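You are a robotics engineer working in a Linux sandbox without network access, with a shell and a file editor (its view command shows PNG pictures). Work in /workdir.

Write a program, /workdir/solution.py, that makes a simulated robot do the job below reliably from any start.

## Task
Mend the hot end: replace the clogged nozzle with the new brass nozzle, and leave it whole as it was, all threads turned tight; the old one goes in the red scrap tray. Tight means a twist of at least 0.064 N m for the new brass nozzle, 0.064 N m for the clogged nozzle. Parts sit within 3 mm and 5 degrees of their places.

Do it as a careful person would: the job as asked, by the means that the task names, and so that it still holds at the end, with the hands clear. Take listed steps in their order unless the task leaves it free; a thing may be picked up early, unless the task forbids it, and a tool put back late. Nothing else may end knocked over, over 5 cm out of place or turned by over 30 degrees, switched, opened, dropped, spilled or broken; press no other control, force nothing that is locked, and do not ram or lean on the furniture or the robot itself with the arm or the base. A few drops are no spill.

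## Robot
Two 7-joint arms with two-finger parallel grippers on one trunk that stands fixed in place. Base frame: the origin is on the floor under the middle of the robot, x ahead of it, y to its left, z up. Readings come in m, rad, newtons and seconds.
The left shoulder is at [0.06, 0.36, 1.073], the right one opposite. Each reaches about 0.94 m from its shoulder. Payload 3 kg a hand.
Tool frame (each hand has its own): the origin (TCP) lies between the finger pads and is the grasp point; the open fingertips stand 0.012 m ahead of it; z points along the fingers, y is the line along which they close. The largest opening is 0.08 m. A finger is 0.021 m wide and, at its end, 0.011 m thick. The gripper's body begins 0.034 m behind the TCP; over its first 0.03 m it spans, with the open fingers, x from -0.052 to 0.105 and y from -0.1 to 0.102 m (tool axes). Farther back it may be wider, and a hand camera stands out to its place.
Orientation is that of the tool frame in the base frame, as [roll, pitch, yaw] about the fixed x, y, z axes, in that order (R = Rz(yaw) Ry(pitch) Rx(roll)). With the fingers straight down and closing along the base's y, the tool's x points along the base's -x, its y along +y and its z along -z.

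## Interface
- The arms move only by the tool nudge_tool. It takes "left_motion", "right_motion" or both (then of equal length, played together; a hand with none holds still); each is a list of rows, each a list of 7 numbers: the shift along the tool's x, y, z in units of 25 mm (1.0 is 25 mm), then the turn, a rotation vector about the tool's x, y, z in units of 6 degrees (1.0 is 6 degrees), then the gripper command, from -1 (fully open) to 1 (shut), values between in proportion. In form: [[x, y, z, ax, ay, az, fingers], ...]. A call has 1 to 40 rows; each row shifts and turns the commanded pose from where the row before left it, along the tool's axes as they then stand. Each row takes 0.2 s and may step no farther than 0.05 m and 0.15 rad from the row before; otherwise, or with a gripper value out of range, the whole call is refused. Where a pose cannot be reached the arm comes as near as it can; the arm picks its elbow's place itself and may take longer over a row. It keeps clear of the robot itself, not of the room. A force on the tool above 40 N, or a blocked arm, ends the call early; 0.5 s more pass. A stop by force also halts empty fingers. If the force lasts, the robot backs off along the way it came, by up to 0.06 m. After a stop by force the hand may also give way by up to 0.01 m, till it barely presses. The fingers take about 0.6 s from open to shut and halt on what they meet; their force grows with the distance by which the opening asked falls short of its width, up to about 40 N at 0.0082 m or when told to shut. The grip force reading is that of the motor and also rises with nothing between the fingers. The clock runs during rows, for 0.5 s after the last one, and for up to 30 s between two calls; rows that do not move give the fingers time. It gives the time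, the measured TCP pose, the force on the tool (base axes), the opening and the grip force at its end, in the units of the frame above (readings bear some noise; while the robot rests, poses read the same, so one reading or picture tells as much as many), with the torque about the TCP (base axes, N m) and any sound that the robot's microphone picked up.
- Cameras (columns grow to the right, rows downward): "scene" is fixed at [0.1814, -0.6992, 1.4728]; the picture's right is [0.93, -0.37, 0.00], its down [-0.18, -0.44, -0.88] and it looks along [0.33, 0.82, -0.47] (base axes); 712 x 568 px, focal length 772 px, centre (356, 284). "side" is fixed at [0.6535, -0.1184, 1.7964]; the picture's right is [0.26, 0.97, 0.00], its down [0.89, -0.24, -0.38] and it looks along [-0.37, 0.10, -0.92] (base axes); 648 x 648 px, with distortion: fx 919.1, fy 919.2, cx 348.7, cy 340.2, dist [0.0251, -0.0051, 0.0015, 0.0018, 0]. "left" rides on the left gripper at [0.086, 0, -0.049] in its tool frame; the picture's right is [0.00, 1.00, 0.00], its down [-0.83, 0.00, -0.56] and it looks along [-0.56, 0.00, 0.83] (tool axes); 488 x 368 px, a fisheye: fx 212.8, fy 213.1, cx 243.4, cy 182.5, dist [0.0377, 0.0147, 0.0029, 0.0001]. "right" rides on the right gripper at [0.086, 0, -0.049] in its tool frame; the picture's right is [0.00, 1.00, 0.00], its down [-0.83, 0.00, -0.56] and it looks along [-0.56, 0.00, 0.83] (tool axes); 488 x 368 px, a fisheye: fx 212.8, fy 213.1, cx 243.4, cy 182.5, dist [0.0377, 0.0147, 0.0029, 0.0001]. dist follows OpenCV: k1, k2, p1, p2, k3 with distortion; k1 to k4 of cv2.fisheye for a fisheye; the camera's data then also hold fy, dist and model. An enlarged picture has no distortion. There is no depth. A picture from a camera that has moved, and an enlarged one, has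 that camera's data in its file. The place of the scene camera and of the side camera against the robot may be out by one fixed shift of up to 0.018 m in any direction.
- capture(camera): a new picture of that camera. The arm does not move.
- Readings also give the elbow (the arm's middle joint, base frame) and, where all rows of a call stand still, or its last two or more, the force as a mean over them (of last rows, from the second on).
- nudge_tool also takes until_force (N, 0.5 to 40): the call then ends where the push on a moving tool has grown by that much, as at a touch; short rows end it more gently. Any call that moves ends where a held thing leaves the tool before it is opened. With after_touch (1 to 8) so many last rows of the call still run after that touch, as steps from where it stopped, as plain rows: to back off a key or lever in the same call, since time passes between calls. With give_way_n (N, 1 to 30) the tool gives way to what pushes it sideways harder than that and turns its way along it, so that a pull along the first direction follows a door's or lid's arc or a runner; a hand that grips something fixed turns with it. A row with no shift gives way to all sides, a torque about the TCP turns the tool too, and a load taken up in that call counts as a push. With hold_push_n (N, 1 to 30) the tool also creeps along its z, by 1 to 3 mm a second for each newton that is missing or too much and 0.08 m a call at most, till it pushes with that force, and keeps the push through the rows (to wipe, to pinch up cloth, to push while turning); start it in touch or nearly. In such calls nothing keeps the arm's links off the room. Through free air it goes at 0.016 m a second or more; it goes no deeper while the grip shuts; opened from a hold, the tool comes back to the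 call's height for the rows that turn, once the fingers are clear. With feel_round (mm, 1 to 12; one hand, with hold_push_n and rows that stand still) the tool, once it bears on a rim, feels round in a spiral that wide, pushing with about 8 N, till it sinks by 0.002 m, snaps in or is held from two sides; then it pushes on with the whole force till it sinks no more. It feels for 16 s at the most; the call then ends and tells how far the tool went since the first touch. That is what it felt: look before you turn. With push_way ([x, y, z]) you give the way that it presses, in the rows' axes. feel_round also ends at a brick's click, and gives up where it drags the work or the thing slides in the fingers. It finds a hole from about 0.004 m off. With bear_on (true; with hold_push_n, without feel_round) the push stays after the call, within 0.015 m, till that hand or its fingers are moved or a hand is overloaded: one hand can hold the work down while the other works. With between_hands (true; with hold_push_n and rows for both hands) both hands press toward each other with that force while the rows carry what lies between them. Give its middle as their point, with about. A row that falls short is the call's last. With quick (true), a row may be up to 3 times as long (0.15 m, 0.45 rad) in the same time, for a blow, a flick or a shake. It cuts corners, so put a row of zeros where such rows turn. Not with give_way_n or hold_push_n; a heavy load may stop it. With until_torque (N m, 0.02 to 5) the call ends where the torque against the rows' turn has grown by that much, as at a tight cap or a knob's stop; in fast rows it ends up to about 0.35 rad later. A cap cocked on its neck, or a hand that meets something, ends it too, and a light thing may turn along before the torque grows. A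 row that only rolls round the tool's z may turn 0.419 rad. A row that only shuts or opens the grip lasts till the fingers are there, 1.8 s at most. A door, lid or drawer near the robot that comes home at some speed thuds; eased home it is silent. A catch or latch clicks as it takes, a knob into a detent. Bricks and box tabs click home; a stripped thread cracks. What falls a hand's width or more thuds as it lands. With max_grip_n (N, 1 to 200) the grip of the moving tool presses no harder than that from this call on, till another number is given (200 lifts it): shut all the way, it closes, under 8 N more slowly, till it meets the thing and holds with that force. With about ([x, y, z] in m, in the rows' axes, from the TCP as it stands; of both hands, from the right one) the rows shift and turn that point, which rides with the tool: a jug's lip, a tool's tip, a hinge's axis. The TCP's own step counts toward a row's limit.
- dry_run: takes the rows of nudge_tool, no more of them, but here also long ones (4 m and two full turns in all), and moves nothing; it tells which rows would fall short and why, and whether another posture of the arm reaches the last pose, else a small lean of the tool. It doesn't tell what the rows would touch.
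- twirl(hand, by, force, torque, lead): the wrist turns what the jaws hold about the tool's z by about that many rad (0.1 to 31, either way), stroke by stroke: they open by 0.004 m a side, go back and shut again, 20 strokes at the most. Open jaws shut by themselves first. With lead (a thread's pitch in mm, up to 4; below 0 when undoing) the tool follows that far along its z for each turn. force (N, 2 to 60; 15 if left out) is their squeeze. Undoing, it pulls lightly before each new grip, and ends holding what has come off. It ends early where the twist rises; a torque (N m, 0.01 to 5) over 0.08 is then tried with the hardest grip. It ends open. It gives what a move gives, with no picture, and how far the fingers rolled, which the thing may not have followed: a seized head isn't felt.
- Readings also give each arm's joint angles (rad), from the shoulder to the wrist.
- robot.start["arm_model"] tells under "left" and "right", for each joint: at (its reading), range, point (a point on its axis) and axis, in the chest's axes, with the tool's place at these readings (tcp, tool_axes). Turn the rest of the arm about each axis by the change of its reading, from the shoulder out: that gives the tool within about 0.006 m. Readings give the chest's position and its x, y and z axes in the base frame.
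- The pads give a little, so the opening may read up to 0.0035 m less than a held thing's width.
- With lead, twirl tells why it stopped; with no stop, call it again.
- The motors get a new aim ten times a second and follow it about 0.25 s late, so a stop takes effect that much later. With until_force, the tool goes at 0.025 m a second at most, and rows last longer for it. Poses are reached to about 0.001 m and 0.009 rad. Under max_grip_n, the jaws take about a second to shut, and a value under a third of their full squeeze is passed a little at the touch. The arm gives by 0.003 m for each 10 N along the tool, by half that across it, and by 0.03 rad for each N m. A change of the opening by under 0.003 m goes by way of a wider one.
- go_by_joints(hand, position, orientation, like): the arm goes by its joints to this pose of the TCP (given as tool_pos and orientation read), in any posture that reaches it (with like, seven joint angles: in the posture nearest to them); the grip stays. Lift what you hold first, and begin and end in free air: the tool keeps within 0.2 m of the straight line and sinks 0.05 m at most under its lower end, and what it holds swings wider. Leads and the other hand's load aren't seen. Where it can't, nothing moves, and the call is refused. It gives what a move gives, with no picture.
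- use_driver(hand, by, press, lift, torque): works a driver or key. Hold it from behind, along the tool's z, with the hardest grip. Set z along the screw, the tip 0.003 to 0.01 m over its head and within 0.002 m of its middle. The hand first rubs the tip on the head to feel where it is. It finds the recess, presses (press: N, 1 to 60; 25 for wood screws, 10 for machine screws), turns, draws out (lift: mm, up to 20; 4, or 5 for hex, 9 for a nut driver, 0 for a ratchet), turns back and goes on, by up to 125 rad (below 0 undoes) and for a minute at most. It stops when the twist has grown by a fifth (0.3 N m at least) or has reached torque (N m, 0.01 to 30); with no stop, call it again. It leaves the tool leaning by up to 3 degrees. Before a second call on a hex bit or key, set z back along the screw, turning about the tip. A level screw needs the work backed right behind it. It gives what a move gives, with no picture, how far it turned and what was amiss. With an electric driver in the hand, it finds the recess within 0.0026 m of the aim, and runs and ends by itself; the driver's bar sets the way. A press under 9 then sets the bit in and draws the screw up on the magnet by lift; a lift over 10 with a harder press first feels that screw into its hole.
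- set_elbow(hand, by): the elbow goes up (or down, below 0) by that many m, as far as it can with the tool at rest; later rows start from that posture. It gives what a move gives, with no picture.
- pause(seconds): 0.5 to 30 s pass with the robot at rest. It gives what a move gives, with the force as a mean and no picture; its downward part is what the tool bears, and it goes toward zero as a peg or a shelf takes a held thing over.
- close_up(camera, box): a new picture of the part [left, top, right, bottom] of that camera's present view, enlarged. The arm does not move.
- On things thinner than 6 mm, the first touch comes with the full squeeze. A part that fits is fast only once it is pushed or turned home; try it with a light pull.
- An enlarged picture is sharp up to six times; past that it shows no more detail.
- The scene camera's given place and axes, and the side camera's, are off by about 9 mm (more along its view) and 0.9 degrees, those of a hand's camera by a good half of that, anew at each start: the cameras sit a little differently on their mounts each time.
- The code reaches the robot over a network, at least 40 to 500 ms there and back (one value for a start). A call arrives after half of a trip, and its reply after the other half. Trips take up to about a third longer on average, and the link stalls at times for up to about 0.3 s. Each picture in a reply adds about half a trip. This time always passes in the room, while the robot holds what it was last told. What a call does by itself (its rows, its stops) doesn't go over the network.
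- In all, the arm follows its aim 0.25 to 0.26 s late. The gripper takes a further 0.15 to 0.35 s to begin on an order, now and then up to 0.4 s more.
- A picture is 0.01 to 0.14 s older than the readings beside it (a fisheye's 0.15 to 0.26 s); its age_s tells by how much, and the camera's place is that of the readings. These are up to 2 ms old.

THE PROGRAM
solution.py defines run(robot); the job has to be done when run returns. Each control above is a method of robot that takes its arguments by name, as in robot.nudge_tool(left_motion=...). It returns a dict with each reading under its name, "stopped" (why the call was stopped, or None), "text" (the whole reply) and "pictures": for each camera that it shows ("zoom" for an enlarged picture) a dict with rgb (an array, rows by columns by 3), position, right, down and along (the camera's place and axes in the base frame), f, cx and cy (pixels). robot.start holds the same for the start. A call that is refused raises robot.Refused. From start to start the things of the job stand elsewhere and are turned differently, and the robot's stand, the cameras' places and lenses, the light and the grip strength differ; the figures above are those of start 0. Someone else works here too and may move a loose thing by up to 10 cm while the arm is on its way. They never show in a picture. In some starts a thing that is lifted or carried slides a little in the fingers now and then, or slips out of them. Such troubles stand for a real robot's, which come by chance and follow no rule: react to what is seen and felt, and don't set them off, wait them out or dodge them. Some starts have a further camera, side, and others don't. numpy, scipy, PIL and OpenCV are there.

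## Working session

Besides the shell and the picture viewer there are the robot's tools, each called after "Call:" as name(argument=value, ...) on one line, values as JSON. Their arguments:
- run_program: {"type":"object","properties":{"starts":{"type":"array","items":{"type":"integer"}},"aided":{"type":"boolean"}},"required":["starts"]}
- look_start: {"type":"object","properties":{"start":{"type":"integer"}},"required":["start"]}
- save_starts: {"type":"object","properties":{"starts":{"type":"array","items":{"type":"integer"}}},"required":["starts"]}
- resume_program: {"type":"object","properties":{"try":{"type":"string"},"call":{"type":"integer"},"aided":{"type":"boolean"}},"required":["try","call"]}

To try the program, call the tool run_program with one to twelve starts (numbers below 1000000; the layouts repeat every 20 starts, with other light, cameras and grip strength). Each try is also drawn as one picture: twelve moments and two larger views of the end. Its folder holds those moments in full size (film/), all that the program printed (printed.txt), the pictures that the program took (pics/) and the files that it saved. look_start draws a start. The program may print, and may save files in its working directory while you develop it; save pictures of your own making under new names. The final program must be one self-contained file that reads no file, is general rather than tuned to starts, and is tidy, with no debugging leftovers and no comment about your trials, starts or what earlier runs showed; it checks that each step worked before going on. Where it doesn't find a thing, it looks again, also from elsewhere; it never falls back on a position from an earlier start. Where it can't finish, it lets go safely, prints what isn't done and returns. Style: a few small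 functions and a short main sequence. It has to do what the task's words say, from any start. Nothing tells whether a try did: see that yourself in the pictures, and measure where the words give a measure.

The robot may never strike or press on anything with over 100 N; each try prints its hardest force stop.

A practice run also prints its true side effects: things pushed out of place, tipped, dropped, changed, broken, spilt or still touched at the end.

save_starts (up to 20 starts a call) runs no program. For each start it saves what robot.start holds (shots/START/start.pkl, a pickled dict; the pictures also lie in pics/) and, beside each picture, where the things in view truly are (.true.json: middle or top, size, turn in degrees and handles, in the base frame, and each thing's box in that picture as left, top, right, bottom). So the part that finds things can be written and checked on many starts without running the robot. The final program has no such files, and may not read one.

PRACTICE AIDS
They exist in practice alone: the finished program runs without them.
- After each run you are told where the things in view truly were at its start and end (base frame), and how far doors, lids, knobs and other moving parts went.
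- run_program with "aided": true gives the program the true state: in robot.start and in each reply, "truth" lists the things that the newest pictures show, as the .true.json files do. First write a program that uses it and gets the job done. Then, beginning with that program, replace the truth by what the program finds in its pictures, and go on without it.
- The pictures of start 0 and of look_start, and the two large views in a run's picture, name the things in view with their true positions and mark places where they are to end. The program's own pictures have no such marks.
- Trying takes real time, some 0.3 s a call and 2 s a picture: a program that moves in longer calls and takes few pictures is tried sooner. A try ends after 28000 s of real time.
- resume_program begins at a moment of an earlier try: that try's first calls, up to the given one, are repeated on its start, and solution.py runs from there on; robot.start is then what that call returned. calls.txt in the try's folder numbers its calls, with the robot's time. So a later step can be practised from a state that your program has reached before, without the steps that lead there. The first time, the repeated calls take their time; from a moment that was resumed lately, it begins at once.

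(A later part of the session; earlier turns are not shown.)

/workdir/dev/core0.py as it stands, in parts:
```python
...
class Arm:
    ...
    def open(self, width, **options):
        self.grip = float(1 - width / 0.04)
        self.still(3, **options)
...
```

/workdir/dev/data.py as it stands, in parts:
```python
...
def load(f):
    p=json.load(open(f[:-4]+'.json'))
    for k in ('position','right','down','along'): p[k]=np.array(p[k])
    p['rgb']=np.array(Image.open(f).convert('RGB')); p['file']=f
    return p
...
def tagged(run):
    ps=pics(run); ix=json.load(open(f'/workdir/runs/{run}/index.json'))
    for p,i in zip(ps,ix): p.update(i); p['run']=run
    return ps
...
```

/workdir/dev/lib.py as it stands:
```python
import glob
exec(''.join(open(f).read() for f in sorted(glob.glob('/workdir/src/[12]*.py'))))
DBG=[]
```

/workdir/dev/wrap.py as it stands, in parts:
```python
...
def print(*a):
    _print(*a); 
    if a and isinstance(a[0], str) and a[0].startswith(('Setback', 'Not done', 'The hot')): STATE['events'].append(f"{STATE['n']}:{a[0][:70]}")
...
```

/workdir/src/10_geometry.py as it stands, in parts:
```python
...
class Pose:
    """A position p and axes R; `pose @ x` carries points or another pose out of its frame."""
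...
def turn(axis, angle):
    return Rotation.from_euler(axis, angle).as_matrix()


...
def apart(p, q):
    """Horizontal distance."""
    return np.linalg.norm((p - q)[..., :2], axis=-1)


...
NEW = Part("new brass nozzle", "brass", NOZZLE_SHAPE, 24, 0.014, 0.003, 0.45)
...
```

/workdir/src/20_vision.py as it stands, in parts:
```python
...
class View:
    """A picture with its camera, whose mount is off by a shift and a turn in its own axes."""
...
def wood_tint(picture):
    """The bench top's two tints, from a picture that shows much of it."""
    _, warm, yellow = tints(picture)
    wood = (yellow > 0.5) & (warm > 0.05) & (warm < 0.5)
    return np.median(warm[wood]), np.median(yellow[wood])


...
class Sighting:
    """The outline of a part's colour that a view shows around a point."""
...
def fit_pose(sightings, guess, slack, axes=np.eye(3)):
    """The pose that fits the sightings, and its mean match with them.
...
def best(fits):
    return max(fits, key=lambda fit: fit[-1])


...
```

```bash
cd /workdir && ls dev && for f in wrap drop flip prop askew shift; do echo "== $f"; cat dev/$f.py; done; cat dev/ed.py dev/log.sh
```

```text
a1.py
askew.py
base.py
base2.py
build.sh
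cal.pkl
core0.py
data.py
drop.py
ed.py
flip.py
lib.py
log.sh
mont.py
p1.py
p10.py
p11.py
p12.py
p13.py
p2.py
p3.py
p4.py
p5.py
p6.py
p7.py
p8.py
p9.py
postures.py
prop.py
res127.py
shift.py
show.py
show2.py
spots.py
spots2.py
synth.py
synth2.py
t1.py
t10.py
t11.py
t12.py
t13.py
t14.py
t2.py
t3.py
t4.py
t5.py
t6.py
t7.py
t8.py
t9.py
v1.py
wrap.py
== wrap


# ======== development wrapper (not part of the final program)
import re, sys, time, json, traceback
np.set_printoptions(suppress=True, precision=4, linewidth=200)
TR, STATE = {}, {'n': 0, 't': 0, 'arm': None, 'events': []}
_print = print
INDEX = []
def print(*a):
    _print(*a); 
    if a and isinstance(a[0], str) and a[0].startswith(('Setback', 'Not done', 'The hot')): STATE['events'].append(f"{STATE['n']}:{a[0][:70]}")
class Spy:
    def __init__(s, robot): s.r = robot; s.start = robot.start; s.Refused = robot.Refused; s.note(robot.start)
    def note(s, r):
        for t in r.get('truth', []): TR[t['name']] = t
    def __getattr__(s, name):
        def call(**kw):
            r = getattr(s.r, name)(**kw); STATE['n'] += 1; s.note(r)
            if name in ('capture', 'close_up'):
                arm = STATE['arm']
                INDEX.append(dict(call=STATE['n'], why=[f.name for f in traceback.extract_stack()[-6:-1]], mount=arm.mount.tolist(), held=arm.held and arm.held.name,
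                                  hold=arm.held and [arm.hold.p.tolist(), arm.hold.R.tolist()], tool=[arm.pose.p.tolist(), arm.pose.R.tolist()],
                                  truth={k: TR.get(k) for k in (NEW.name, OLD.name, SOCK.name, 'red scrap tray')}))
            if 'time' in r:
                hand = kw.get('hand') or ('left' if 'left_motion' in kw else 'right')
                ks = ('time:', 'left_', 'right_', 'left joints', 'right joints', 'chest', 'taken', 'stops so far')
                ex = re.sub('; the commanded pose.*', '', ' | '.join(l for l in r['text'].split('\n') if not l.startswith(ks)))
                R = turn('xyz', r[hand+'_orientation']); p = np.array(r[hand+'_tool_pos']); arm = STATE['arm']; h = ''
                if arm and arm.held and arm.held.name in TR:
                    t = TR[arm.held.name]; h = f" hold {(arm.hold.p*1000).round(1)} true {((np.array(t['centre'])-p)@R*1000).round(1)} tilt {t['tilt']}"
                o = {k: v for k, v in kw.items() if 'motion' not in k and k not in ('hand', 'push_way')}
                _print(f"{STATE['n']:3d} {r['time']:6.1f} {name[:5]} {p} yaw {np.degrees(yaw_of(R)):.0f} lean {np.degrees(np.arctan2(R[2,0],-R[2,2])):.0f} w {r[hand+'_gripper_width']} {o or ''}{h} {ex[:260]}")
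            elif name == 'dry_run' and 'short' in r['text']: _print(f"{STATE['n']:3d} dry", re.sub(r'row [\d, ]+\(', '(', r['text'])[:140])
            return r
        return call
def _pose_text(pose, part):
    t = TR.get(part.name if part is not TRAY else 'red scrap tray'); a = pose.R[:, 2]
    s = f"{pose.p} tilt {np.degrees(np.arccos(np.clip(a[2],-1,1))):.0f} head {np.degrees(bearing(a)):.0f} yaw {np.degrees(yaw_of(pose.R)):.1f}"
    return s + (f" err {((pose.p-t['centre'])*1000).round(1)} (true tilt {t['tilt']} yaw {t['yaw']})" if t else '')
_fr, _fp, _ai, _cal = fit_resting, fit_pose, Arm.play, fit_mount
def fit_resting(ss, point, rise):
    global fit_pose
    keep, fit_pose = fit_pose, _fp
    try: r = _fr(ss, point, rise)
    finally: fit_pose = keep
    _print(f"      [{STATE['n']}] rest{len(ss)} {ss[0].part.name} q {r[1]:.2f}", _pose_text(r[0], ss[0].part)); return r
def fit_pose(ss, *a):
    r = _fp(ss, *a); _print(f"      [{STATE['n']}] fit {ss[0].part.name} q {r[1]:.2f}", _pose_text(r[0], ss[0].part)); return r
def fit_mount(ss, g, m, t):
    r = _cal(ss, g, m, t); _print("      cal", _pose_text(r[0], SOCK), (r[1]*1000).round(1), round(r[2], 2)); return r
def _play(self, *a, **k):
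    STATE['arm'] = self; return _ai(self, *a, **k)
Arm.play = _play
_run = run
def run(robot):
    try: _run(Spy(robot))
    except Exception: _print(traceback.format_exc()); STATE['events'].append('CRASH ' + traceback.format_exc()[-300:])
    json.dump(INDEX, open('index.json', 'w'))
    _print(' ' * 2200); _print('EVENTS', ' ; '.join(STATE['events']))
== drop

# ======== development: let parts fall mid-carry
RNG, PLAN = None, None
_travel = Bench.travel
def _dropping(self, goal):
    global RNG, PLAN
    arm = self.arm
    if RNG is None:
        RNG = np.random.default_rng(int(abs(arm.robot.start['left_tool_pos'][0] * 1e4 + arm.robot.start['right_tool_pos'][1] * 1e7)) + SALT)
        PLAN = list(DROPS)
    if arm.held and PLAN and arm.held.name == PLAN[0].name and apart(goal.p, arm.pose.p) > 0.04:
        PLAN.pop(0)
        t = RNG.uniform(0.1, 0.9); start = arm.pose
        lean = RNG.uniform(*LEAN)
        _travel(self, Pose(at_height(start.p + t * (goal.p - start.p), self.table + 0.125), fingers_down(yaw_of(start.R), lean)))
        part = arm.held; arm.fingers(0.04); _print('DROPPED', part.name, t, lean)
        raise Setback(f'test drop of {part.name}')
    return _travel(self, goal)
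Bench.travel = _dropping
SALT, LEAN = 5, (-0.25, 0.25)
DROPS = [SOCK, OLD, NEW, SOCK]
== flip

# ======== development: the sock is turned upside down before it goes back; the nozzle steps are skipped
_grasps = grasps
def _flipping(part, pose):
    for o in _grasps(part, pose):
        held = o.tool.R.T @ pose.R
        if abs(np.arctan2(o.tool.R[2, 0], -o.tool.R[2, 2]) - np.radians(40)) < 0.02 and np.abs(held[1]).max() > 0.99 and abs(held[1, 2]) < 0.2:
            p = at_height(pose.p, pose.p[2] + 0.006)
            yield Option(Pose(p, o.tool.R), o.opening, 30 * (fingers_down(0, -0.35) @ held)[2, 2])
def unscrew_old_nozzle(bench):
    global grasps
    for _ in range(4):
        pose = bench.locate(SOCK)
        _print('FLIP true tilt', TR[SOCK.name]['tilt'], 'seen', pose.R[2, 2].round(2))
        if TR[SOCK.name]['tilt'] > 150: STATE['events'].append('upside down'); return
        grasps = _flipping
        try: bench.grab(SOCK, pose)
        finally: grasps = _grasps
        bench.lower(bench.free_spot(0.145), -0.35, sideways=True); bench.let_go()
def scrap_old_nozzle(bench): pass
def screw_in_new_nozzle(bench): pass
== prop

# ======== development: the sock is left propped on the base plate, then the arms change; nozzle steps are skipped
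def take_sock_off(bench):
    arm = bench.arm
    rng = np.random.default_rng(int(abs(arm.robot.start['left_tool_pos'][0] * 1e4 + arm.robot.start['right_tool_pos'][1] * 1e7)))
    bench.overlook(bench.seat.p)
    if not arm.held:
        pose = bench.locate(SOCK) if bench.attempt else bench.seat
        if apart(pose.p, bench.seat.p) > 0.025: return
        bench.grab(SOCK, pose)
    tray = bench.last_seen[TRAY.name].p - bench.seat.p
    side = -np.sign(tray[1])
    place = bench.seat.p + [rng.choice([0.0, 0.028, -0.028]), side * 0.051, BENCH_TOP + 0.004]
    R = fingers_down(side * np.pi / 2 * -1 + rng.uniform(-0.3, 0.3))
    tool = Pose(place + [0, 0, 0.0125] - R @ arm.hold.p, R)
    bench.travel(tool.raised(0.026)); arm.touch(tool.raised(-0.008)); bench.let_go()
def unscrew_old_nozzle(bench):
    bench.change_arms(); STATE['events'].append(f"propped tilt {TR[SOCK.name]['tilt']}")
def scrap_old_nozzle(bench): pass
def screw_in_new_nozzle(bench): pass
== askew

# ======== development: the first hold of each part for mounting is believed 15 degrees off what it is
_take, SEEN = Bench.take, set()
def _askew(self, part, pose):
    _take(self, part, pose)
    if part is not OLD and apart(pose.p, self.seat.p) > 0.02 and part.name not in SEEN:
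        SEEN.add(part.name); self.arm.hold = Pose(self.arm.hold.p, turn('y', 0.26) @ self.arm.hold.R)
Bench.take = _askew
== shift

# ======== development: the new nozzle is toppled at a random free spot before it is needed
def _clear(p, r):
    for t in TR.values():
        if t['name'] in (NEW.name, OLD.name, 'scrap') or 'size' not in t or 'centre' not in t: continue
        d = np.abs((p - t['centre']) @ turn('z', np.radians(t.get('yaw', 0))))[:2] - np.array(t['size'][:2]) / 2
        if np.linalg.norm(np.maximum(d, 0)) < r: return False
    return True
_screw, DONE = screw_in_new_nozzle, []
def screw_in_new_nozzle(bench):
    arm = bench.arm
    if not DONE:
        rng = np.random.default_rng(int(abs(arm.robot.start['left_tool_pos'][0] * 1e4 + arm.robot.start['right_tool_pos'][1] * 1e7)) + SALT)
        pose = bench.locate(NEW); bench.grab(NEW, pose); DONE.append(1)
        for _ in range(3000):
            a = rng.uniform(0, 7); p = at_height(pose.p + rng.uniform(0.03, 0.3 if FAR else 0.1) * np.array([np.cos(a), np.sin(a), 0]), bench.table + 0.037)
            d = np.abs(p - bench.seat.p)
            if not _clear(p, ROOM) or (d[0] < 0.03 + ROOM and d[1] < 0.045 + ROOM) or d[0] > 0.06 and p[0] < bench.seat.p[0] and d[0] > 0.09: continue
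            if FAR and (arm.strain(p) < 0.23 or arm.strain(p) > 0.26 or bench.idle_arm.strain(p) > 0.22): continue
            tool = Pose(p, fingers_down(rng.uniform(0, 7), rng.uniform(0.4, 0.6)))
            if hand_gap(tool, 0.03, bench.seat @ BLOCK_AND_SINK) > 0.004 and arm.reaches(tool): break
        bench.travel(tool); arm.fingers(0.03); bench.last_seen[NEW.name] = pose; _print('SHIFTED to', p)
    _screw(bench)
SALT, ROOM, FAR = 0, 0.024, True
class F:
    def __init__(s,p): s.p='/workdir/src/'+p; s.s=open(s.p).read()
    def rep(s,a,b):
        assert s.s.count(a)==1,(s.s.count(a),a); s.s=s.s.replace(a,b); open(s.p,'w').write(s.s)
G,V,A,J=[F(n) for n in ('10_geometry.py','20_vision.py','30_arm.py','40_job.py')]
#!/bin/sh
# log.sh RUN lo hi
grep -a -v -E '^ *$' /workdir/runs/$1/printed.txt | awk -v lo=$2 -v hi=$3 '{ if (match($0,/^ *\[?[0-9]+/)) { s=substr($0,RSTART,RLENGTH); gsub(/[^0-9]/,"",s); n=s+0 } if (n>=lo && n<=hi && $1!="EVENTS") print }' | sed -E "s/\{'max_grip_n': ([0-9]+)\}/g\1/; s/ +/ /g; s/ nudge//" | cut -c1-${4:-170}
```

```bash
cd /workdir && ls runs | tail -30; dev/log.sh 048_start33 0 400 170 2>/dev/null | grep -n -i "setback\|drop\|locate" | head -60
```

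```text
043_start146
043_start147
043_start148
043_start149
043_start150
043_start151
043_start152
043_start153
043_start154
043_start155
043_start156
043_start157
044_start115
044_start125
044_start127
044_start154
045_start127
046_start127
046_start56
046_start92
047_start127
047_start33
047_start56
047_start92
048_start127
048_start33
048_start56
048_start70
048_start81
048_start92
42:DROPPED silicone sock 0.6526410862867962 -0.1831597515835094
43:Setback: test drop of silicone sock
51:Setback: the silicone sock is for the other arm to reach
95:DROPPED clogged nozzle 0.8583410207582797 0.20406096817165043
96:Setback: test drop of clogged nozzle
118:DROPPED new brass nozzle 0.11140112647717917 0.09876967974767475
119:Setback: test drop of new brass nozzle
189:Setback: the new nozzle does not come tight
249:Setback: the new brass nozzle is not where it was
254:Setback: the new brass nozzle is for the other arm to reach
273:Setback: the fingers missed the new brass nozzle
292:Setback: the fingers missed the new brass nozzle
313:Setback: the new brass nozzle has to be taken anew
```

```bash
cd /workdir && dev/log.sh 048_start33 118 330 190 | awk 'NR<=60 || /Setback|rest|fit/' | head -150
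```

```text
118 349.9 [ 0.4251 -0.1068 1.0141] yaw -150 lean 0 w 0.0405 
 [120] rest2 new brass nozzle q 0.69 [ 0.425 -0.1066 0.9122] tilt 0 head 0 yaw -0.0 err [-0. 0.4 -0.8] (true tilt 0 yaw -151.0)
122 355.9 [ 0.4251 -0.1068 1.0141] yaw -150 lean 0 w 0.0264 g200 
123 358.4 [ 0.4247 -0.1059 1.0124] yaw 165 lean 0 w 0.0264 
124 360.0 [ 0.4234 -0.1074 0.9486] yaw 165 lean -0 w 0.0264 
 [125] fit new brass nozzle q 0.68 [ 0.4245 -0.1062 0.9126] tilt 0 head 0 yaw -0.0 err [-0.5 0.8 -0.4] (true tilt 0 yaw -151.0)
126 362.3 [ 0.426 -0.1056 0.9195] yaw 165 lean 0 w 0.0264 {'until_force': 3} 
127 363.7 [ 0.4249 -0.1067 0.9184] yaw 165 lean 0 w 0.0264 
 [128] fit new brass nozzle q 0.80 [ 0.4246 -0.1062 0.9125] tilt 0 head 0 yaw -0.0 err [-0.4 0.8 -0.5] (true tilt 0 yaw -151.0)
129 366.6 [ 0.425 -0.1068 0.9186] yaw 165 lean 0 w 0.0129 g30 
131 369.3 [ 0.4262 -0.107 1.0208] yaw 165 lean 0 w 0.0129 hold [-0.1 -0. 6.4] true [-0.2 0. 4.8] tilt 0 
132 370.6 [ 0.4148 -0.1046 1.0252] yaw 165 lean 5 w 0.0129 hold [-0.1 -0. 6.4] true [-0.2 0.4 5.2] tilt 5 
133 372.7 [ 0.4148 -0.1046 1.0252] yaw 165 lean 5 w 0.0397 g200 heard: thud
DROPPED new brass nozzle 0.11140112647717917 0.09876967974767475
Setback: test drop of new brass nozzle
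134 378.4 [ 0.4144 -0.1042 1.1485] yaw 0 lean -0 w 0.0397 
 [136] rest1 new brass nozzle q 0.87 [ 0.3785 -0.0967 0.9072] tilt 0 head 0 yaw -0.0 err [ 0.5 0.3 -2.8] (true tilt 180 yaw -56.0)
137 384.3 [ 0.3784 -0.0967 1.0123] yaw 145 lean -0 w 0.0397 
140 388.5 [ 0.3787 -0.0964 1.014 ] yaw -134 lean 0 w 0.0397 
 [142] rest2 new brass nozzle q 0.70 [ 0.3784 -0.0966 0.9087] tilt 0 head 0 yaw -0.0 err [ 0.4 0.4 -1.3] (true tilt 180 yaw -56.0)
144 393.6 [ 0.3787 -0.0965 1.014 ] yaw -134 lean 0 w 0.0255 g200 
145 402.4 [ 0.3784 -0.0964 1.0166] yaw -15 lean 40 w 0.0255 
147 404.1 [ 0.3789 -0.0969 0.9479] yaw -15 lean 40 w 0.0255 
 [148] fit new brass nozzle q 0.94 [ 0.3781 -0.0972 0.9087] tilt 0 head 0 yaw -0.0 err [ 0.1 -0.2 -1.3] (true tilt 180 yaw -56.0)
149 406.4 [ 0.3782 -0.0968 0.9189] yaw -15 lean 40 w 0.0255 {'until_force': 3} 
 [150] fit new brass nozzle q 0.94 [ 0.3782 -0.0971 0.9087] tilt 0 head 0 yaw -0.0 err [ 0.2 -0.1 -1.3] (true tilt 180 yaw -56.0)
151 409.3 [ 0.3782 -0.0963 0.9203] yaw -15 lean 40 w 0.0128 g30 
153 412.1 [ 0.3781 -0.0961 1.0257] yaw -15 lean 40 w 0.0128 hold [-7.7 -0. 8.7] true [-3.5 -0.2 5.8] tilt 178 
154 414.3 [ 0.3348 -0.0906 1.0268] yaw 15 lean 40 w 0.0128 hold [-7.7 -0. 8.7] true [-3.7 -0.1 5.8] tilt 178 
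 [156] fit new brass nozzle q 0.48 [ 0.3353 -0.0905 1.0152] tilt 0 head 105 yaw 30.1 err [ 1.3 0.5 -4.8] (true tilt 178 yaw -24.0)
157 416.8 [ 0.3353 -0.0899 0.9996] yaw 15 lean 40 w 0.0128 {'until_force': 3} hold [-7.9 0. 8.6] true [-4. -0. 5.3] tilt 178 
158 423.3 [ 0.3356 -0.0902 0.9871] yaw 15 lean 40 w 0.0128 {'hold_push_n': 5, 'feel_round': 3} hold [-7.9 0. 8.6] true [-4.2 0.3 5.8] tilt 179 the right tool went since the first touch: [0.0
159 424.9 [ 0.3355 -0.0911 0.9871] yaw 15 lean 40 w 0.0248 g200 
160 426.6 [ 0.3355 -0.0911 0.9871] yaw 15 lean 40 w 0.0295 g200 
161 428.2 [ 0.3359 -0.0902 1.0166] yaw 15 lean 40 w 0.0295 
162 432.3 [ 0.3355 -0.0905 1.0163] yaw 82 lean 0 w 0.0295 
163 433.7 [ 0.336 -0.0904 1.0139] yaw 82 lean -0 w 0.0295 
 [164] fit new brass nozzle q 0.66 [ 0.3354 -0.0902 0.9798] tilt 0 head 0 yaw -0.1 err [ 0.4 -0.2 -0.2] (true tilt 177 yaw -24.0)
165 435.5 [ 0.3355 -0.0912 0.9907] yaw 81 lean 0 w 0.0295 
166 436.8 [ 0.3355 -0.0903 0.9906] yaw 81 lean 0 w 0.0295 
167 501.9 twirl [ 0.3355 -0.0896 0.9915] yaw -49 lean -0 w 0.0217 {'by': 31, 'force': 25, 'lead': 1.0, 'torque': 0.13} fingers rolled: 17.977 | strokes: 7
168 503.4 [ 0.3356 -0.0896 0.9915] yaw -49 lean -0 w 0.0299 g200 
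169 504.9 [ 0.3346 -0.0904 1.012 ] yaw -49 lean -0 w 0.0299 
170 509.7 [ 0.3363 -0.09 1.0143] yaw 82 lean -0 w 0.0299 
 [171] fit new brass nozzle q 0.52 [ 0.3362 -0.0903 0.9799] tilt 0 head 0 yaw -0.1 err [ 0.2 -0.3 -0.1] (true tilt 173 yaw 32.0)
172 511.4 [ 0.3351 -0.0901 0.9899] yaw 82 lean -0 w 0.0299 
173 576.2 twirl [ 0.3349 -0.0903 0.9907] yaw -99 lean -0 w 0.0214 {'by': 31, 'force': 25, 'lead': 1.0, 'torque': 0.13} fingers rolled: 18.85 | strokes: 7
174 577.9 [ 0.3349 -0.0903 0.9907] yaw -99 lean -0 w 0.0306 g200 
175 579.5 [ 0.3346 -0.0916 1.0128] yaw -99 lean -0 w 0.0306 
176 585.6 [ 0.3365 -0.0892 1.0148] yaw 82 lean 0 w 0.0306 
 [177] fit new brass nozzle q 0.68 [ 0.3356 -0.0902 0.979 ] tilt 0 head 0 yaw -0.1 err [ 0.6 0.8 -1. ] (true tilt 175 yaw 31.0)
178 587.3 [ 0.3346 -0.0908 0.9903] yaw 82 lean 0 w 0.0306 
179 588.7 [ 0.3357 -0.0901 0.9891] yaw 82 lean 0 w 0.0306 
180 653.1 twirl [ 0.3351 -0.0904 0.9897] yaw -99 lean -0 w 0.0208 {'by': 31, 'force': 25, 'lead': 1.0, 'torque': 0.13} fingers rolled: 18.85 | strokes: 7
181 654.9 [ 0.3351 -0.0904 0.9897] yaw -99 lean -0 w 0.0297 g200 
182 656.4 [ 0.3347 -0.0911 1.0128] yaw -99 lean -0 w 0.0297 
183 662.6 [ 0.3357 -0.0905 1.0149] yaw 82 lean -0 w 0.0297 
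 [184] fit new brass nozzle q 0.67 [ 0.3357 -0.0902 0.9792] tilt 0 head 0 yaw -0.1 err [ 0.7 0.8 -0.8] (true tilt 175 yaw 29.0)
185 664.3 [ 0.3369 -0.0904 0.9901] yaw 82 lean 0 w 0.0297 
186 665.6 [ 0.3352 -0.0904 0.9891] yaw 82 lean 0 w 0.0297 
 [191] fit new brass nozzle q 0.68 [ 0.3354 -0.0902 0.9798] tilt 0 head 0 yaw -0.1 err [ 0.4 0.8 -0.2] (true tilt 176 yaw 31.0)
 [197] fit new brass nozzle q 0.67 [ 0.3353 -0.0901 0.9792] tilt 0 head 0 yaw -0.1 err [ 0.3 0.9 -0.8] (true tilt 175 yaw 30.0)
 [204] fit new brass nozzle q 0.67 [ 0.3356 -0.0902 0.979 ] tilt 0 head 0 yaw -0.1 err [ 0.6 0.8 -1. ] (true tilt 174 yaw 30.0)
 [210] fit new brass nozzle q 0.65 [ 0.3356 -0.0902 0.9787] tilt 0 head 0 yaw -0.1 err [ 0.6 0.8 -1.3] (true tilt 174 yaw 30.0)
Setback: the new nozzle does not come tight
 [213] rest1 new brass nozzle q 0.88 [ 0.3392 -0.0915 0.9733] tilt 157 head -2 yaw 2.1 err [ 4.2 -0.5 -6.7] (true tilt 174 yaw 30.0)
 [219] rest2 new brass nozzle q 0.56 [ 0.3355 -0.0905 0.9792] tilt 0 head 0 yaw -0.0 err [ 0.5 0.5 -0.8] (true tilt 174 yaw 30.0)
 [222] fit new brass nozzle q 0.68 [ 0.3355 -0.0902 0.9785] tilt 0 head 0 yaw -0.1 err [ 0.5 0.8 -1.5] (true tilt 174 yaw 30.0)
 [229] fit new brass nozzle q 0.66 [ 0.3358 -0.0902 0.9783] tilt 0 head 0 yaw -0.1 err [ 0.8 0.8 -1.7] (true tilt 172 yaw 30.0)
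 [237] fit new brass nozzle q 0.64 [ 0.3354 -0.0901 0.9782] tilt 0 head 0 yaw -0.1 err [ 0.4 0.9 -1.8] (true tilt 172 yaw 30.0)
 [244] fit new brass nozzle q 0.66 [ 0.3355 -0.0902 0.9788] tilt 0 head 0 yaw -0.1 err [ 0.5 0.8 -1.2] (true tilt 173 yaw 29.0)
 [250] fit new brass nozzle q 0.64 [ 0.3356 -0.0902 0.9787] tilt 0 head 0 yaw -0.1 err [ 0.6 0.8 -1.3] (true tilt 172 yaw 31.0)
 [259] fit new brass nozzle q 0.59 [ 0.336 -0.0903 0.9778] tilt 0 head 0 yaw -0.1 err [ 1. 0.7 -2.2] (true tilt 170 yaw 29.0)
 [268] fit new brass nozzle q 0.43 [ 0.3356 -0.0903 0.9747] tilt 0 head 0 yaw -0.1 err [ 0.6 2.7 -5.3] (true tilt 158 yaw 40.0)
Setback: the new brass nozzle is not where it was
 [277] rest1 new brass nozzle q 0.83 [ 0.3024 -0.1617 0.9028] tilt 80 head -116 yaw -117.9 err [ 0.4 -0.7 -4.2] (true tilt 90 yaw 157.0)
Setback: the new brass nozzle is for the other arm to reach
 [282] rest1 new brass nozzle q 0.80 [ 0.3017 -0.1621 0.9076] tilt 84 head -115 yaw -116.0 err [-0.3 -1.1 0.6] (true tilt 90 yaw 157.0)
 [288] rest2 new brass nozzle q 0.82 [ 0.3028 -0.1614 0.9072] tilt 88 head -112 yaw -112.2 err [ 0.8 -0.4 0.2] (true tilt 90 yaw 157.0)
 [294] fit new brass nozzle q 0.40 [ 0.3027 -0.161 0.9075] tilt 88 head -112 yaw 65.5 err [ 0.7 -0. 0.5] (true tilt 90 yaw 157.0)
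 [300] fit new brass nozzle q 0.40 [ 0.303 -0.161 0.9077] tilt 88 head -112 yaw 65.5 err [1. 0. 0.7] (true tilt 90 yaw 157.0)
Setback: the fingers missed the new brass nozzle
 [306] rest1 new brass nozzle q 0.85 [ 0.2972 -0.1604 0.9101] tilt 81 head -115 yaw -114.7 err [-0.8 -0.4 3.1] (true tilt 90 yaw -23.0)
 [312] rest2 new brass nozzle q 0.80 [ 0.2988 -0.1599 0.9067] tilt 90 head -113 yaw -113.1 err [ 0.8 0.1 -0.3] (true tilt 90 yaw -23.0)
 [317] fit new brass nozzle q 0.38 [ 0.2993 -0.1593 0.9075] tilt 90 head -113 yaw 67.1 err [1.3 0.7 0.5] (true tilt 90 yaw -23.0)
 [323] fit new brass nozzle q 0.39 [ 0.2993 -0.1591 0.9076] tilt 90 head -113 yaw 67.1 err [1.3 0.9 0.6] (true tilt 90 yaw -23.0)
Setback: the fingers missed the new brass nozzle
 [329] rest1 new brass nozzle q 0.82 [ 0.2894 -0.1565 0.9083] tilt 83 head -115 yaw -116.2 err [-0.6 -0.5 1.3] (true tilt 90 yaw -23.0)
```

```bash
cd /workdir && cat dev/data.py dev/show2.py; ls runs/048_start33 runs/048_start33/pics | head -30; ls -d runs/*/index.json | wc -l; ls -d runs/*/index.json | tr '\n' ' ' | sed 's#runs/##g; s#/index.json##g'
```

```text
import json, glob, numpy as np
from PIL import Image
def truth(s):
    T={}
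    for f in glob.glob(f'/workdir/shots/{s%20}/pics/*.true.json'):
        for t in json.load(open(f))['things']: T[t['name']]=t
    return T
def load(f):
    p=json.load(open(f[:-4]+'.json'))
    for k in ('position','right','down','along'): p[k]=np.array(p[k])
    p['rgb']=np.array(Image.open(f).convert('RGB')); p['file']=f
    return p
def pics(run):
    return [load(f) for f in sorted(glob.glob(f'/workdir/runs/{run}/pics/*.png')) if '/000_' not in f]
RUNS=[f'016_start{s}' for s in (1,2,4,5,6,7,8,9,10,11,12,13)]+[f'012_start{s}' for s in (1,2,3,19)]
def num(run): return int(run.split('start')[1])
def tagged(run):
    ps=pics(run); ix=json.load(open(f'/workdir/runs/{run}/index.json'))
    for p,i in zip(ps,ix): p.update(i); p['run']=run
    return ps
RUNS2=[f'018_start{s}' for s in (0,9,13,16,18,5)]
def sheet(ims, cols, size, out='/workdir/m.png'):
    import cv2
    ims=[cv2.resize(i,(size,int(size*i.shape[0]/i.shape[1])),interpolation=cv2.INTER_AREA) for i in ims]
    ims=[i if i.ndim==3 else np.repeat(i[...,None],3,2) for i in ims]
    h=max(i.shape[0] for i in ims)
    W=np.zeros((h*((len(ims)+cols-1)//cols),size*cols,3),np.uint8)
    for k,i in enumerate(ims): W[k//cols*h:k//cols*h+i.shape[0],k%cols*size:(k%cols+1)*size]=i
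    Image.fromarray(W).save(out)
def indexed(run):
    ps=pics(run); ix=json.load(open(f'/workdir/runs/{run}/index.json'))
    for p,i in zip(ps,ix): p.update(i); p['run']=run
    return ps
import sys
from data import *
from lib import *
ims=[]
for spec in sys.argv[1:]:
    run,colour,calls=spec.split(':'); calls=[int(c) for c in calls.split(',')]
    ps=indexed(run); wood=wood_tint([p for p in ps if 'zoom' not in p['file'] and p['call']<30][-1])
    for p in ps:
        if p['call'] in calls:
            im=p['rgb'].copy(); g=9 if 'zoom' in p['file'] else 3
            cv2.drawContours(im,patches(p,colour,wood,g,g),-1,(0,255,255),1); cv2.putText(im,f"{p['call']} {p['why'][-3]}",(5,25),0,0.8,(255,255,255),2); ims.append(im)
sheet(ims,min(5,len(ims)),320 if len(ims)>4 else 400)
runs/048_start33:
calls.txt
film
film.png
index.json
pics
printed.txt
solution.py

runs/048_start33/pics:
000_left.json
000_left.png
000_right.json
000_right.png
000_scene.json
000_scene.png
000_side.json
000_side.png
005_left.json
005_left.png
006_zoom.json
006_zoom.png
008_left.json
008_left.png
009_zoom.json
009_zoom.png
011_left.json
011_left.png
012_zoom.json
012_zoom.png
86
018_start0 018_start13 018_start16 018_start18 018_start5 018_start9 021_start10 021_start12 021_start13 021_start14 021_start15 021_start2 021_start3 021_start4 021_start5 021_start6 021_start8 021_start9 022_start16 022_start17 022_start18 022_start3 023_start16 023_start17 023_start18 023_start3 023_start5 023_start8 024_start16 024_start17 024_start18 024_start20 024_start21 024_start22 024_start23 024_start24 024_start25 024_start26 024_start27 024_start3 025_start18 026_start18 026_start29 026_start30 026_start31 026_start32 026_start33 026_start34 026_start35 027_start35 027_start38 027_start43 027_start45 032_start43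 032_start45 032_start52 032_start53 032_start56 032_start59 040_start60 040_start61 040_start73 040_start78 041_start70 041_start72 041_start73 041_start76 041_start78 042_start80 042_start81 042_start92 042_start93 045_start127 046_start127 046_start56 046_start92 047_start127 047_start33 047_start56 047_start92 048_start127 048_start33 048_start56 048_start70 048_start81 048_start92 
```

```bash
cd /workdir/dev && cat lib.py && cat > t15.py <<'EOF'
import sys, glob, json, os
from multiprocessing import Pool
from data import *
from lib import *
def one(run):
    out=[]
    try:
        ix=json.load(open(f'/workdir/runs/{run}/index.json'))
        fs=[f for f in sorted(glob.glob(f'/workdir/runs/{run}/pics/*.png')) if '/000_' not in f]
        if len(fs)!=len(ix): return out
        sel=[k for k,i in enumerate(ix) if 'locate' in i['why'] and 'sight' in i['why'] and 'spot' not in i['why'] and 'calibrate' not in i['why']]
        for a,b in zip(sel,sel[1:]):
            if b-a!=2: continue
            wide=load(fs[a-2]) if 'zoom' not in fs[a-2] else load(fs[a+1])
            wood=wood_tint(wide)
            for part in (NEW,):
                t=ix[b]['truth'][part.name]
                if not t: continue
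                c=np.array(t['centre'])
                if apart(np.array(ix[a]['tool'][0]),c)>0.008: continue
                try: ss=[Sighting(View(load(fs[k]),np.array(ix[k]['mount'])),part,c,wood) for k in (a,b)]
                except Setback: continue
                sh=[0.02,0.02,0.01]
                st=fit_pose(ss,Pose(c),sh+[0,0,0]); inv=fit_pose(ss,Pose(c,turn('x',np.pi)),sh+[0,0,0])
                ly=best(fit_pose(ss, Pose(c, turn("z", a) @ turn("y", tilt)), sh + [0.3] * 3) for a in np.arange(6) * np.pi / 3 for tilt in (1.2, 1.9))
                out.append(f"{run:14s} {ix[b]['call']:4d} true {t['tilt']:3d} z {c[2]:.3f} stand {st[1]:.2f} inv {inv[1]:.2f} (dz {1000*(inv[0].p-c)[2]:.1f}) lying {ly[1]:.2f} tilt {np.degrees(np.arccos(ly[0].R[2,2])):.0f}")
    except Exception as e: out.append(f'{run} {e!r}')
    return out
runs=[f.split('/')[-2] for f in sorted(glob.glob('/workdir/runs/*/index.json')) if int(f.split('/')[-2][:3])>=24]
with Pool(os.cpu_count()) as p:
    for o in p.map(one,runs):
        for l in o: print(l)
EOF
nproc; time OMP_NUM_THREADS=1 python3 t15.py
```

```text
import glob
exec(''.join(open(f).read() for f in sorted(glob.glob('/workdir/src/[12]*.py'))))
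DBG=[]
2
042_start80      83 true   0 z 0.913 stand 0.90 inv 0.84 (dz 0.6) lying 0.55 tilt 122
042_start81      85 true   0 z 0.913 stand 0.91 inv 0.87 (dz 1.8) lying 0.56 tilt 124
042_start92      84 true   0 z 0.913 stand 0.92 inv 0.90 (dz -0.0) lying 0.57 tilt 54
042_start93      82 true   0 z 0.913 stand 0.81 inv 0.76 (dz 0.9) lying 0.54 tilt 58
045_start127     29 true  90 z 0.907 stand 0.17 inv 0.17 (dz 0.0) lying 0.80 tilt 89
045_start127     58 true  90 z 0.907 stand 0.30 inv 0.30 (dz -1.1) lying 0.87 tilt 91
045_start127     96 true  90 z 0.907 stand 0.26 inv 0.26 (dz -0.7) lying 0.82 tilt 90
045_start127    132 true  90 z 0.907 stand 0.30 inv 0.30 (dz -0.6) lying 0.87 tilt 89
045_start127    155 true  90 z 0.907 stand 0.20 inv 0.20 (dz 0.0) lying 0.83 tilt 85
045_start127    194 true  90 z 0.907 stand 0.21 inv 0.21 (dz 0.5) lying 0.83 tilt 88
045_start127    214 true  90 z 0.907 stand 0.31 inv 0.31 (dz -0.4) lying 0.86 tilt 90
048_start127    207 true   0 z 0.913 stand 0.94 inv 0.91 (dz 0.4) lying 0.56 tilt 124
048_start127    229 true  90 z 0.907 stand 0.24 inv 0.24 (dz -0.6) lying 0.87 tilt 90
048_start127    253 true  90 z 0.907 stand 0.21 inv 0.21 (dz 0.3) lying 0.79 tilt 90
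048_start33     119 true   0 z 0.913 stand 0.68 inv 0.66 (dz 0.4) lying 0.54 tilt 56
048_start33     141 true 180 z 0.910 stand 0.70 inv 0.70 (dz -0.2) lying 0.56 tilt 61
048_start33     218 true 174 z 0.980 stand 0.56 inv 0.56 (dz 0.5) lying 0.46 tilt 84
048_start33     287 true  90 z 0.907 stand 0.17 inv 0.16 (dz 1.6) lying 0.82 tilt 88
048_start33     311 true  90 z 0.907 stand 0.22 inv 0.22 (dz 0.9) lying 0.80 tilt 90
048_start33     334 true  90 z 0.907 stand 0.21 inv 0.21 (dz 1.1) lying 0.81 tilt 90
048_start33     360 true  90 z 0.907 stand 0.28 inv 0.28 (dz -0.1) lying 0.86 tilt 92
048_start56     378 true   0 z 0.913 stand 0.70 inv 0.67 (dz -0.0) lying 0.45 tilt 37
048_start56     400 true  90 z 0.913 stand 0.19 inv 0.19 (dz 0.7) lying 0.64 tilt 86
048_start56     409 true  90 z 0.913 stand 0.30 inv 0.30 (dz -1.3) lying 0.67 tilt 83
048_start56     418 true  90 z 0.913 stand 0.30 inv 0.30 (dz -1.1) lying 0.67 tilt 83
048_start56     427 true  90 z 0.913 stand 0.19 inv 0.18 (dz 1.3) lying 0.65 tilt 86
048_start56     436 true  90 z 0.913 stand 0.29 inv 0.29 (dz -1.2) lying 0.67 tilt 84
048_start56     464 true  90 z 0.913 stand 0.30 inv 0.30 (dz -1.7) lying 0.68 tilt 83
048_start56     473 true  90 z 0.913 stand 0.19 inv 0.19 (dz 1.0) lying 0.66 tilt 86
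048_start56     482 true  90 z 0.913 stand 0.30 inv 0.30 (dz -0.9) lying 0.66 tilt 83
048_start56     491 true  90 z 0.913 stand 0.31 inv 0.31 (dz -1.7) lying 0.66 tilt 83
048_start56     515 true  90 z 0.913 stand 0.21 inv 0.20 (dz 0.5) lying 0.66 tilt 86
048_start56     524 true  90 z 0.913 stand 0.29 inv 0.29 (dz -1.5) lying 0.70 tilt 84
048_start56     533 true  90 z 0.913 stand 0.29 inv 0.29 (dz -1.7) lying 0.69 tilt 83
048_start56     542 true  90 z 0.913 stand 0.19 inv 0.19 (dz -0.3) lying 0.67 tilt 86
048_start56     551 true  90 z 0.913 stand 0.19 inv 0.19 (dz 0.3) lying 0.65 tilt 86
048_start70     268 true   0 z 0.913 stand 0.92 inv 0.87 (dz 0.7) lying 0.56 tilt 58
048_start70     283 true  90 z 0.907 stand 0.30 inv 0.30 (dz -0.1) lying 0.86 tilt 90
048_start70     308 true  90 z 0.907 stand 0.28 inv 0.28 (dz 0.2) lying 0.86 tilt 90
048_start70     335 true  90 z 0.907 stand 0.24 inv 0.25 (dz 0.3) lying 0.75 tilt 91
048_start70     362 true  90 z 0.907 stand 0.17 inv 0.18 (dz -1.2) lying 0.78 tilt 88
048_start70     390 true  90 z 0.907 stand 0.24 inv 0.23 (dz -2.3) lying 0.85 tilt 90
048_start70     415 true  90 z 0.907 stand 0.25 inv 0.25 (dz 0.6) lying 0.81 tilt 91
048_start70     445 true  90 z 0.907 stand 0.16 inv 0.16 (dz -0.2) lying 0.80 tilt 88
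048_start70     470 true  90 z 0.907 stand 0.21 inv 0.20 (dz 0.9) lying 0.78 tilt 87
048_start70     504 true  90 z 0.907 stand 0.27 inv 0.27 (dz 0.2) lying 0.88 tilt 90
048_start81      97 true   0 z 0.913 stand 0.92 inv 0.88 (dz 1.3) lying 0.56 tilt 124
048_start81     119 true  78 z 0.908 stand 0.21 inv 0.20 (dz -1.1) lying 0.82 tilt 78
048_start81     128 true  78 z 0.908 stand 0.25 inv 0.26 (dz 0.6) lying 0.81 tilt 77
048_start81     156 true  90 z 0.907 stand 0.25 inv 0.25 (dz 1.5) lying 0.85 tilt 90
048_start92     161 true   0 z 0.913 stand 0.92 inv 0.89 (dz -0.0) lying 0.57 tilt 54
048_start92     183 true  90 z 0.907 stand 0.29 inv 0.29 (dz -0.8) lying 0.88 tilt 90
real	2m1.112s
user	2m53.531s
sys	0m1.354s
```

```bash
cd /workdir && dev/log.sh 048_start70 283 420 150 | grep -v '^ *\[.*fit ' | awk '!/g200 *$/' | cut -c1-150 | head -90
```

```text
 [284] rest2 new brass nozzle q 0.87 [0.2564 0.0435 0.907 ] tilt 90 head 111 yaw 110.6 err [-0.6 0.5 -0. ] (true tilt 90 yaw -160.0)
287 672.7 [0.2567 0.0443 1.0126] yaw 5 lean 0 w 0.0393 
288 674.4 [0.2562 0.0441 0.944 ] yaw 6 lean 0 w 0.0393 
290 677.1 [0.2559 0.0422 0.9138] yaw 6 lean 0 w 0.0393 {'until_force': 3} 
291 678.6 [0.2565 0.0442 0.9141] yaw 6 lean 0 w 0.0393 
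292 680.1 [0.2562 0.0429 0.914 ] yaw 6 lean 0 w 0.0393 
293 681.6 [0.2564 0.0441 0.9142] yaw 6 lean 0 w 0.0393 
294 683.1 [0.2561 0.043 0.9139] yaw 6 lean 0 w 0.0393 
296 686.0 [0.256 0.0429 0.9139] yaw 6 lean 0 w 0.0255 g30 
298 689.1 [0.2569 0.0435 1.0143] yaw 6 lean 0 w 0.0255 hold [-0.4 0. 6.9] true [-0.1 0.5 7.3] tilt 90 
299 691.2 [ 0.3511 -0.0041 1.0253] yaw 5 lean 6 w 0.0255 hold [-0.4 0. 6.9] true [-0.7 0.1 7.3] tilt 89 
300 693.1 [ 0.3511 -0.0041 1.0253] yaw 5 lean 6 w 0.0404 g200 heard: thud
DROPPED new brass nozzle 0.5346128128839822 0.11598001484685316
Setback: test drop of new brass nozzle
301 695.2 [ 0.3503 -0.004 1.1497] yaw 0 lean 0 w 0.0404 
 [303] rest1 new brass nozzle q 0.90 [ 0.3509 -0.0035 0.9081] tilt 81 head 113 yaw 114.5 err [-0.1 0.5 1.1] (true tilt 90 yaw -160.0)
304 700.2 [ 0.3519 -0.0043 1.0127] yaw 20 lean 0 w 0.0404 
307 704.9 [ 0.3509 -0.0033 1.0124] yaw 101 lean -0 w 0.0404 
 [309] rest2 new brass nozzle q 0.86 [ 0.3506 -0.0039 0.9072] tilt 90 head 110 yaw 110.2 err [-0.4 0.1 0.2] (true tilt 90 yaw -160.0)
312 713.3 [ 0.3502 -0.0039 1.015 ] yaw 110 lean -20 w 0.0263 
314 715.4 [ 0.3508 -0.0035 0.9471] yaw 111 lean -20 w 0.0263 
316 718.2 [ 0.3503 -0.0046 0.917 ] yaw 110 lean -20 w 0.0263 {'until_force': 3} 
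317 719.7 [ 0.3507 -0.0036 0.9172] yaw 111 lean -20 w 0.0263 
319 722.5 [ 0.3506 -0.0036 0.9171] yaw 111 lean -20 w 0.0127 g30 
321 725.6 [ 0.3511 -0.0041 1.0164] yaw 111 lean -20 w 0.0127 hold [3.7 0. 9.2] true [3.1 0. 8.9] tilt 90 
322 727.6 [ 0.4348 -0.0441 1.0173] yaw 90 lean -20 w 0.0127 hold [3.7 0. 9.2] true [ 3.1 -0.2 8.8] tilt 90 
324 729.9 [ 0.4345 -0.0438 0.9437] yaw 90 lean -20 w 0.0127 hold [3.7 0. 9.2] true [ 3.5 -0.5 9. ] tilt 90 
325 732.3 [ 0.4347 -0.0446 0.9165] yaw 90 lean -20 w 0.0126 {'until_force': 3} hold [3.7 0. 9.2] true [ 3.6 -0.3 8.8] tilt 90 stopped in row 4 (right 
Setback: the new brass nozzle has to be taken anew
327 736.6 [ 0.4351 -0.0447 1.0148] yaw 90 lean -20 w 0.0247 
328 741.0 [ 0.4342 -0.0447 1.1501] yaw 0 lean -0 w 0.0247 
 [330] rest1 new brass nozzle q 0.76 [ 0.436 -0.0447 0.9067] tilt 82 head 93 yaw 94.0 err [-0. 0.3 -0.3] (true tilt 90 yaw 180.0)
331 747.6 [ 0.4354 -0.0458 1.0128] yaw 77 lean -0 w 0.0247 
334 752.3 [ 0.4369 -0.0443 1.0125] yaw 158 lean 0 w 0.0247 
 [336] rest2 new brass nozzle q 0.75 [ 0.4356 -0.0448 0.9069] tilt 91 head 90 yaw 90.4 err [-0.4 0.2 -0.1] (true tilt 90 yaw 180.0)
339 763.2 [ 0.4355 -0.044 1.0113] yaw 90 lean 0 w 0.0253 
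340 764.9 [ 0.4358 -0.0451 0.9437] yaw 91 lean 0 w 0.0253 
342 767.7 [ 0.4343 -0.0444 0.9144] yaw 90 lean 0 w 0.0253 {'until_force': 3} 
343 769.1 [ 0.4363 -0.045 0.9135] yaw 90 lean -0 w 0.0253 
344 770.7 [ 0.4362 -0.045 0.9147] yaw 90 lean -0 w 0.0253 
345 772.2 [ 0.4354 -0.0448 0.9136] yaw 91 lean -0 w 0.0253 
347 775.0 [ 0.4355 -0.0448 0.9136] yaw 91 lean -0 w 0.0127 g30 
349 778.1 [ 0.4344 -0.0453 1.0135] yaw 91 lean -0 w 0.0127 hold [-0. -0. 6.7] true [0.7 0.4 6.5] tilt 90 
350 780.2 [0.4694 0.0556 1.0131] yaw 90 lean -0 w 0.0127 hold [-0. -0. 6.7] true [ 0.6 -0.6 6.1] tilt 90 
351 782.1 [0.4708 0.0556 0.9408] yaw 90 lean 0 w 0.0127 hold [-0. -0. 6.7] true [ 0.6 -0.2 6.8] tilt 90 
352 784.5 [0.4699 0.0555 0.9135] yaw 90 lean 0 w 0.0127 {'until_force': 3} hold [-0. -0. 6.7] true [ 0.5 -0.1 6.5] tilt 90 stopped in row 4 (right han
Setback: the new brass nozzle has to be taken anew
354 788.7 [0.4699 0.0555 1.0119] yaw 90 lean 0 w 0.0248 
355 792.6 [0.4697 0.0559 1.1491] yaw 0 lean -0 w 0.0248 
 [357] rest1 new brass nozzle q 0.79 [0.4697 0.0556 0.9091] tilt 104 head 86 yaw 84.0 err [-0.3 0.6 2.1] (true tilt 90 yaw 180.0)
358 801.4 [0.4702 0.0556 1.0127] yaw 151 lean 0 w 0.0248 
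361 806.1 [0.4705 0.0554 1.0128] yaw -128 lean 0 w 0.0248 
 [363] rest2 new brass nozzle q 0.78 [0.4696 0.0552 0.9065] tilt 88 head 89 yaw 89.5 err [-0.4 0.2 -0.5] (true tilt 90 yaw 180.0)
364 dry right hand would fall short: (row 20: joint 1, 7 at its end (1 is at the shoulder); short by 0.006 m and 0.297 rad; another posture of the a
365 dry right hand would fall short: (row 20: joint 1, 7 at its end (1 is at the shoulder); short by 0.004 m and 0.227 rad; another posture of the a
366 dry right hand would fall short: (row 20: joint 1, 7 at its end (1 is at the shoulder); short by 0.004 m and 0.14 rad; another posture of the ar
369 819.7 [0.4703 0.0556 1.0123] yaw 89 lean 0 w 0.0255 
370 821.5 [0.47 0.0549 0.9442] yaw 89 lean -0 w 0.0255 
372 824.3 [0.4694 0.055 0.9124] yaw 88 lean 0 w 0.0255 {'until_force': 3} 
373 825.8 [0.4695 0.055 0.9136] yaw 89 lean 0 w 0.0255 
375 828.6 [0.4697 0.0557 0.9137] yaw 89 lean 0 w 0.0126 g30 
377 831.7 [0.4689 0.0551 1.0135] yaw 89 lean 0 w 0.0126 hold [0.5 0. 7.2] true [ 1.1 -0.1 6.5] tilt 90 
378 833.7 [ 0.4351 -0.0446 1.0146] yaw 90 lean -0 w 0.0126 hold [0.5 0. 7.2] true [0.4 0.1 6.6] tilt 90 
379 835.6 [ 0.4358 -0.0435 0.9399] yaw 90 lean -0 w 0.0126 hold [0.5 0. 7.2] true [ 0.5 -0.2 6.9] tilt 90 
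380 837.9 [ 0.4345 -0.0444 0.9133] yaw 90 lean -0 w 0.0126 {'until_force': 3} hold [0.5 0. 7.2] true [0.6 0.5 6.3] tilt 90 stopped in row 4 (right han
Setback: the new brass nozzle has to be taken anew
382 842.4 [ 0.4341 -0.0445 1.0121] yaw 90 lean -0 w 0.0244 
383 846.3 [ 0.4336 -0.044 1.1494] yaw 0 lean -0 w 0.0244 
 [385] rest1 new brass nozzle q 0.79 [ 0.4352 -0.0447 0.9053] tilt 90 head 92 yaw 91.6 err [ 1.2 0.3 -1.7] (true tilt 90 yaw -180.0)
386 852.6 [ 0.4351 -0.0449 1.0121] yaw 62 lean -0 w 0.0244 
389 857.3 [ 0.4359 -0.0456 1.0136] yaw 142 lean 0 w 0.0244 
 [391] rest2 new brass nozzle q 0.79 [ 0.4342 -0.0445 0.9063] tilt 91 head 91 yaw 90.9 err [ 0.2 0.5 -0.7] (true tilt 90 yaw -180.0)
394 867.5 [ 0.4339 -0.0438 1.0122] yaw 91 lean 0 w 0.0258 
395 869.2 [ 0.4335 -0.0451 0.9429] yaw 91 lean -0 w 0.0258 
397 872.0 [ 0.435 -0.0442 0.9138] yaw 91 lean -0 w 0.0258 {'until_force': 3} 
398 873.5 [ 0.4345 -0.0446 0.913 ] yaw 91 lean 0 w 0.0258 
400 876.2 [ 0.4345 -0.0446 0.913 ] yaw 91 lean 0 w 0.0128 g30 
402 879.2 [ 0.4349 -0.0442 1.0142] yaw 91 lean 0 w 0.0128 hold [-0.1 0. 6.7] true [ 0.8 -0.1 6.2] tilt 90 
403 881.3 [0.4694 0.0549 1.0123] yaw 90 lean 0 w 0.0128 hold [-0.1 0. 6.7] true [-0.1 0.4 6.3] tilt 90 
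404 883.2 [0.4695 0.0559 0.94 ] yaw 90 lean 0 w 0.0128 hold [-0.1 0. 6.7] true [0.9 0.5 6. ] tilt 90 
405 885.6 [0.4698 0.0567 0.9127] yaw 90 lean -0 w 0.0128 {'until_force': 3} hold [-0.1 0. 6.7] true [ 0.7 -0.2 5.7] tilt 90 stopped in row 4 (right ha
Setback: the new brass nozzle has to be taken anew
407 889.9 [0.4694 0.0563 1.0121] yaw 90 lean 0 w 0.0245 
408 893.8 [0.4704 0.055 1.1494] yaw -0 lean -0 w 0.0245 
 [410] rest1 new brass nozzle q 0.83 [0.4708 0.0558 0.9054] tilt 88 head 91 yaw 90.9 err [ 0.8 0.8 -1.6] (true tilt 90 yaw -180.0)
411 901.3 [0.4705 0.0565 1.0128] yaw 107 lean 0 w 0.0245 
414 906.1 [0.4707 0.0547 1.0133] yaw -172 lean 0 w 0.0245 
 [416] rest2 new brass nozzle q 0.81 [0.4699 0.0553 0.9072] tilt 90 head 90 yaw 90.4 err [-0.1 0.3 0.2] (true tilt 90 yaw -180.0)
417 dry right hand would fall short: (row 17: joint 1, 7 at its end (1 is at the shoulder); short by 0.007 m and 0.262 rad; another posture of the a
418 dry right hand would fall short: (row 17: joint 1, 7 at its end (1 is at the shoulder); short by 0.005 m and 0.192 rad; another posture of the a
```

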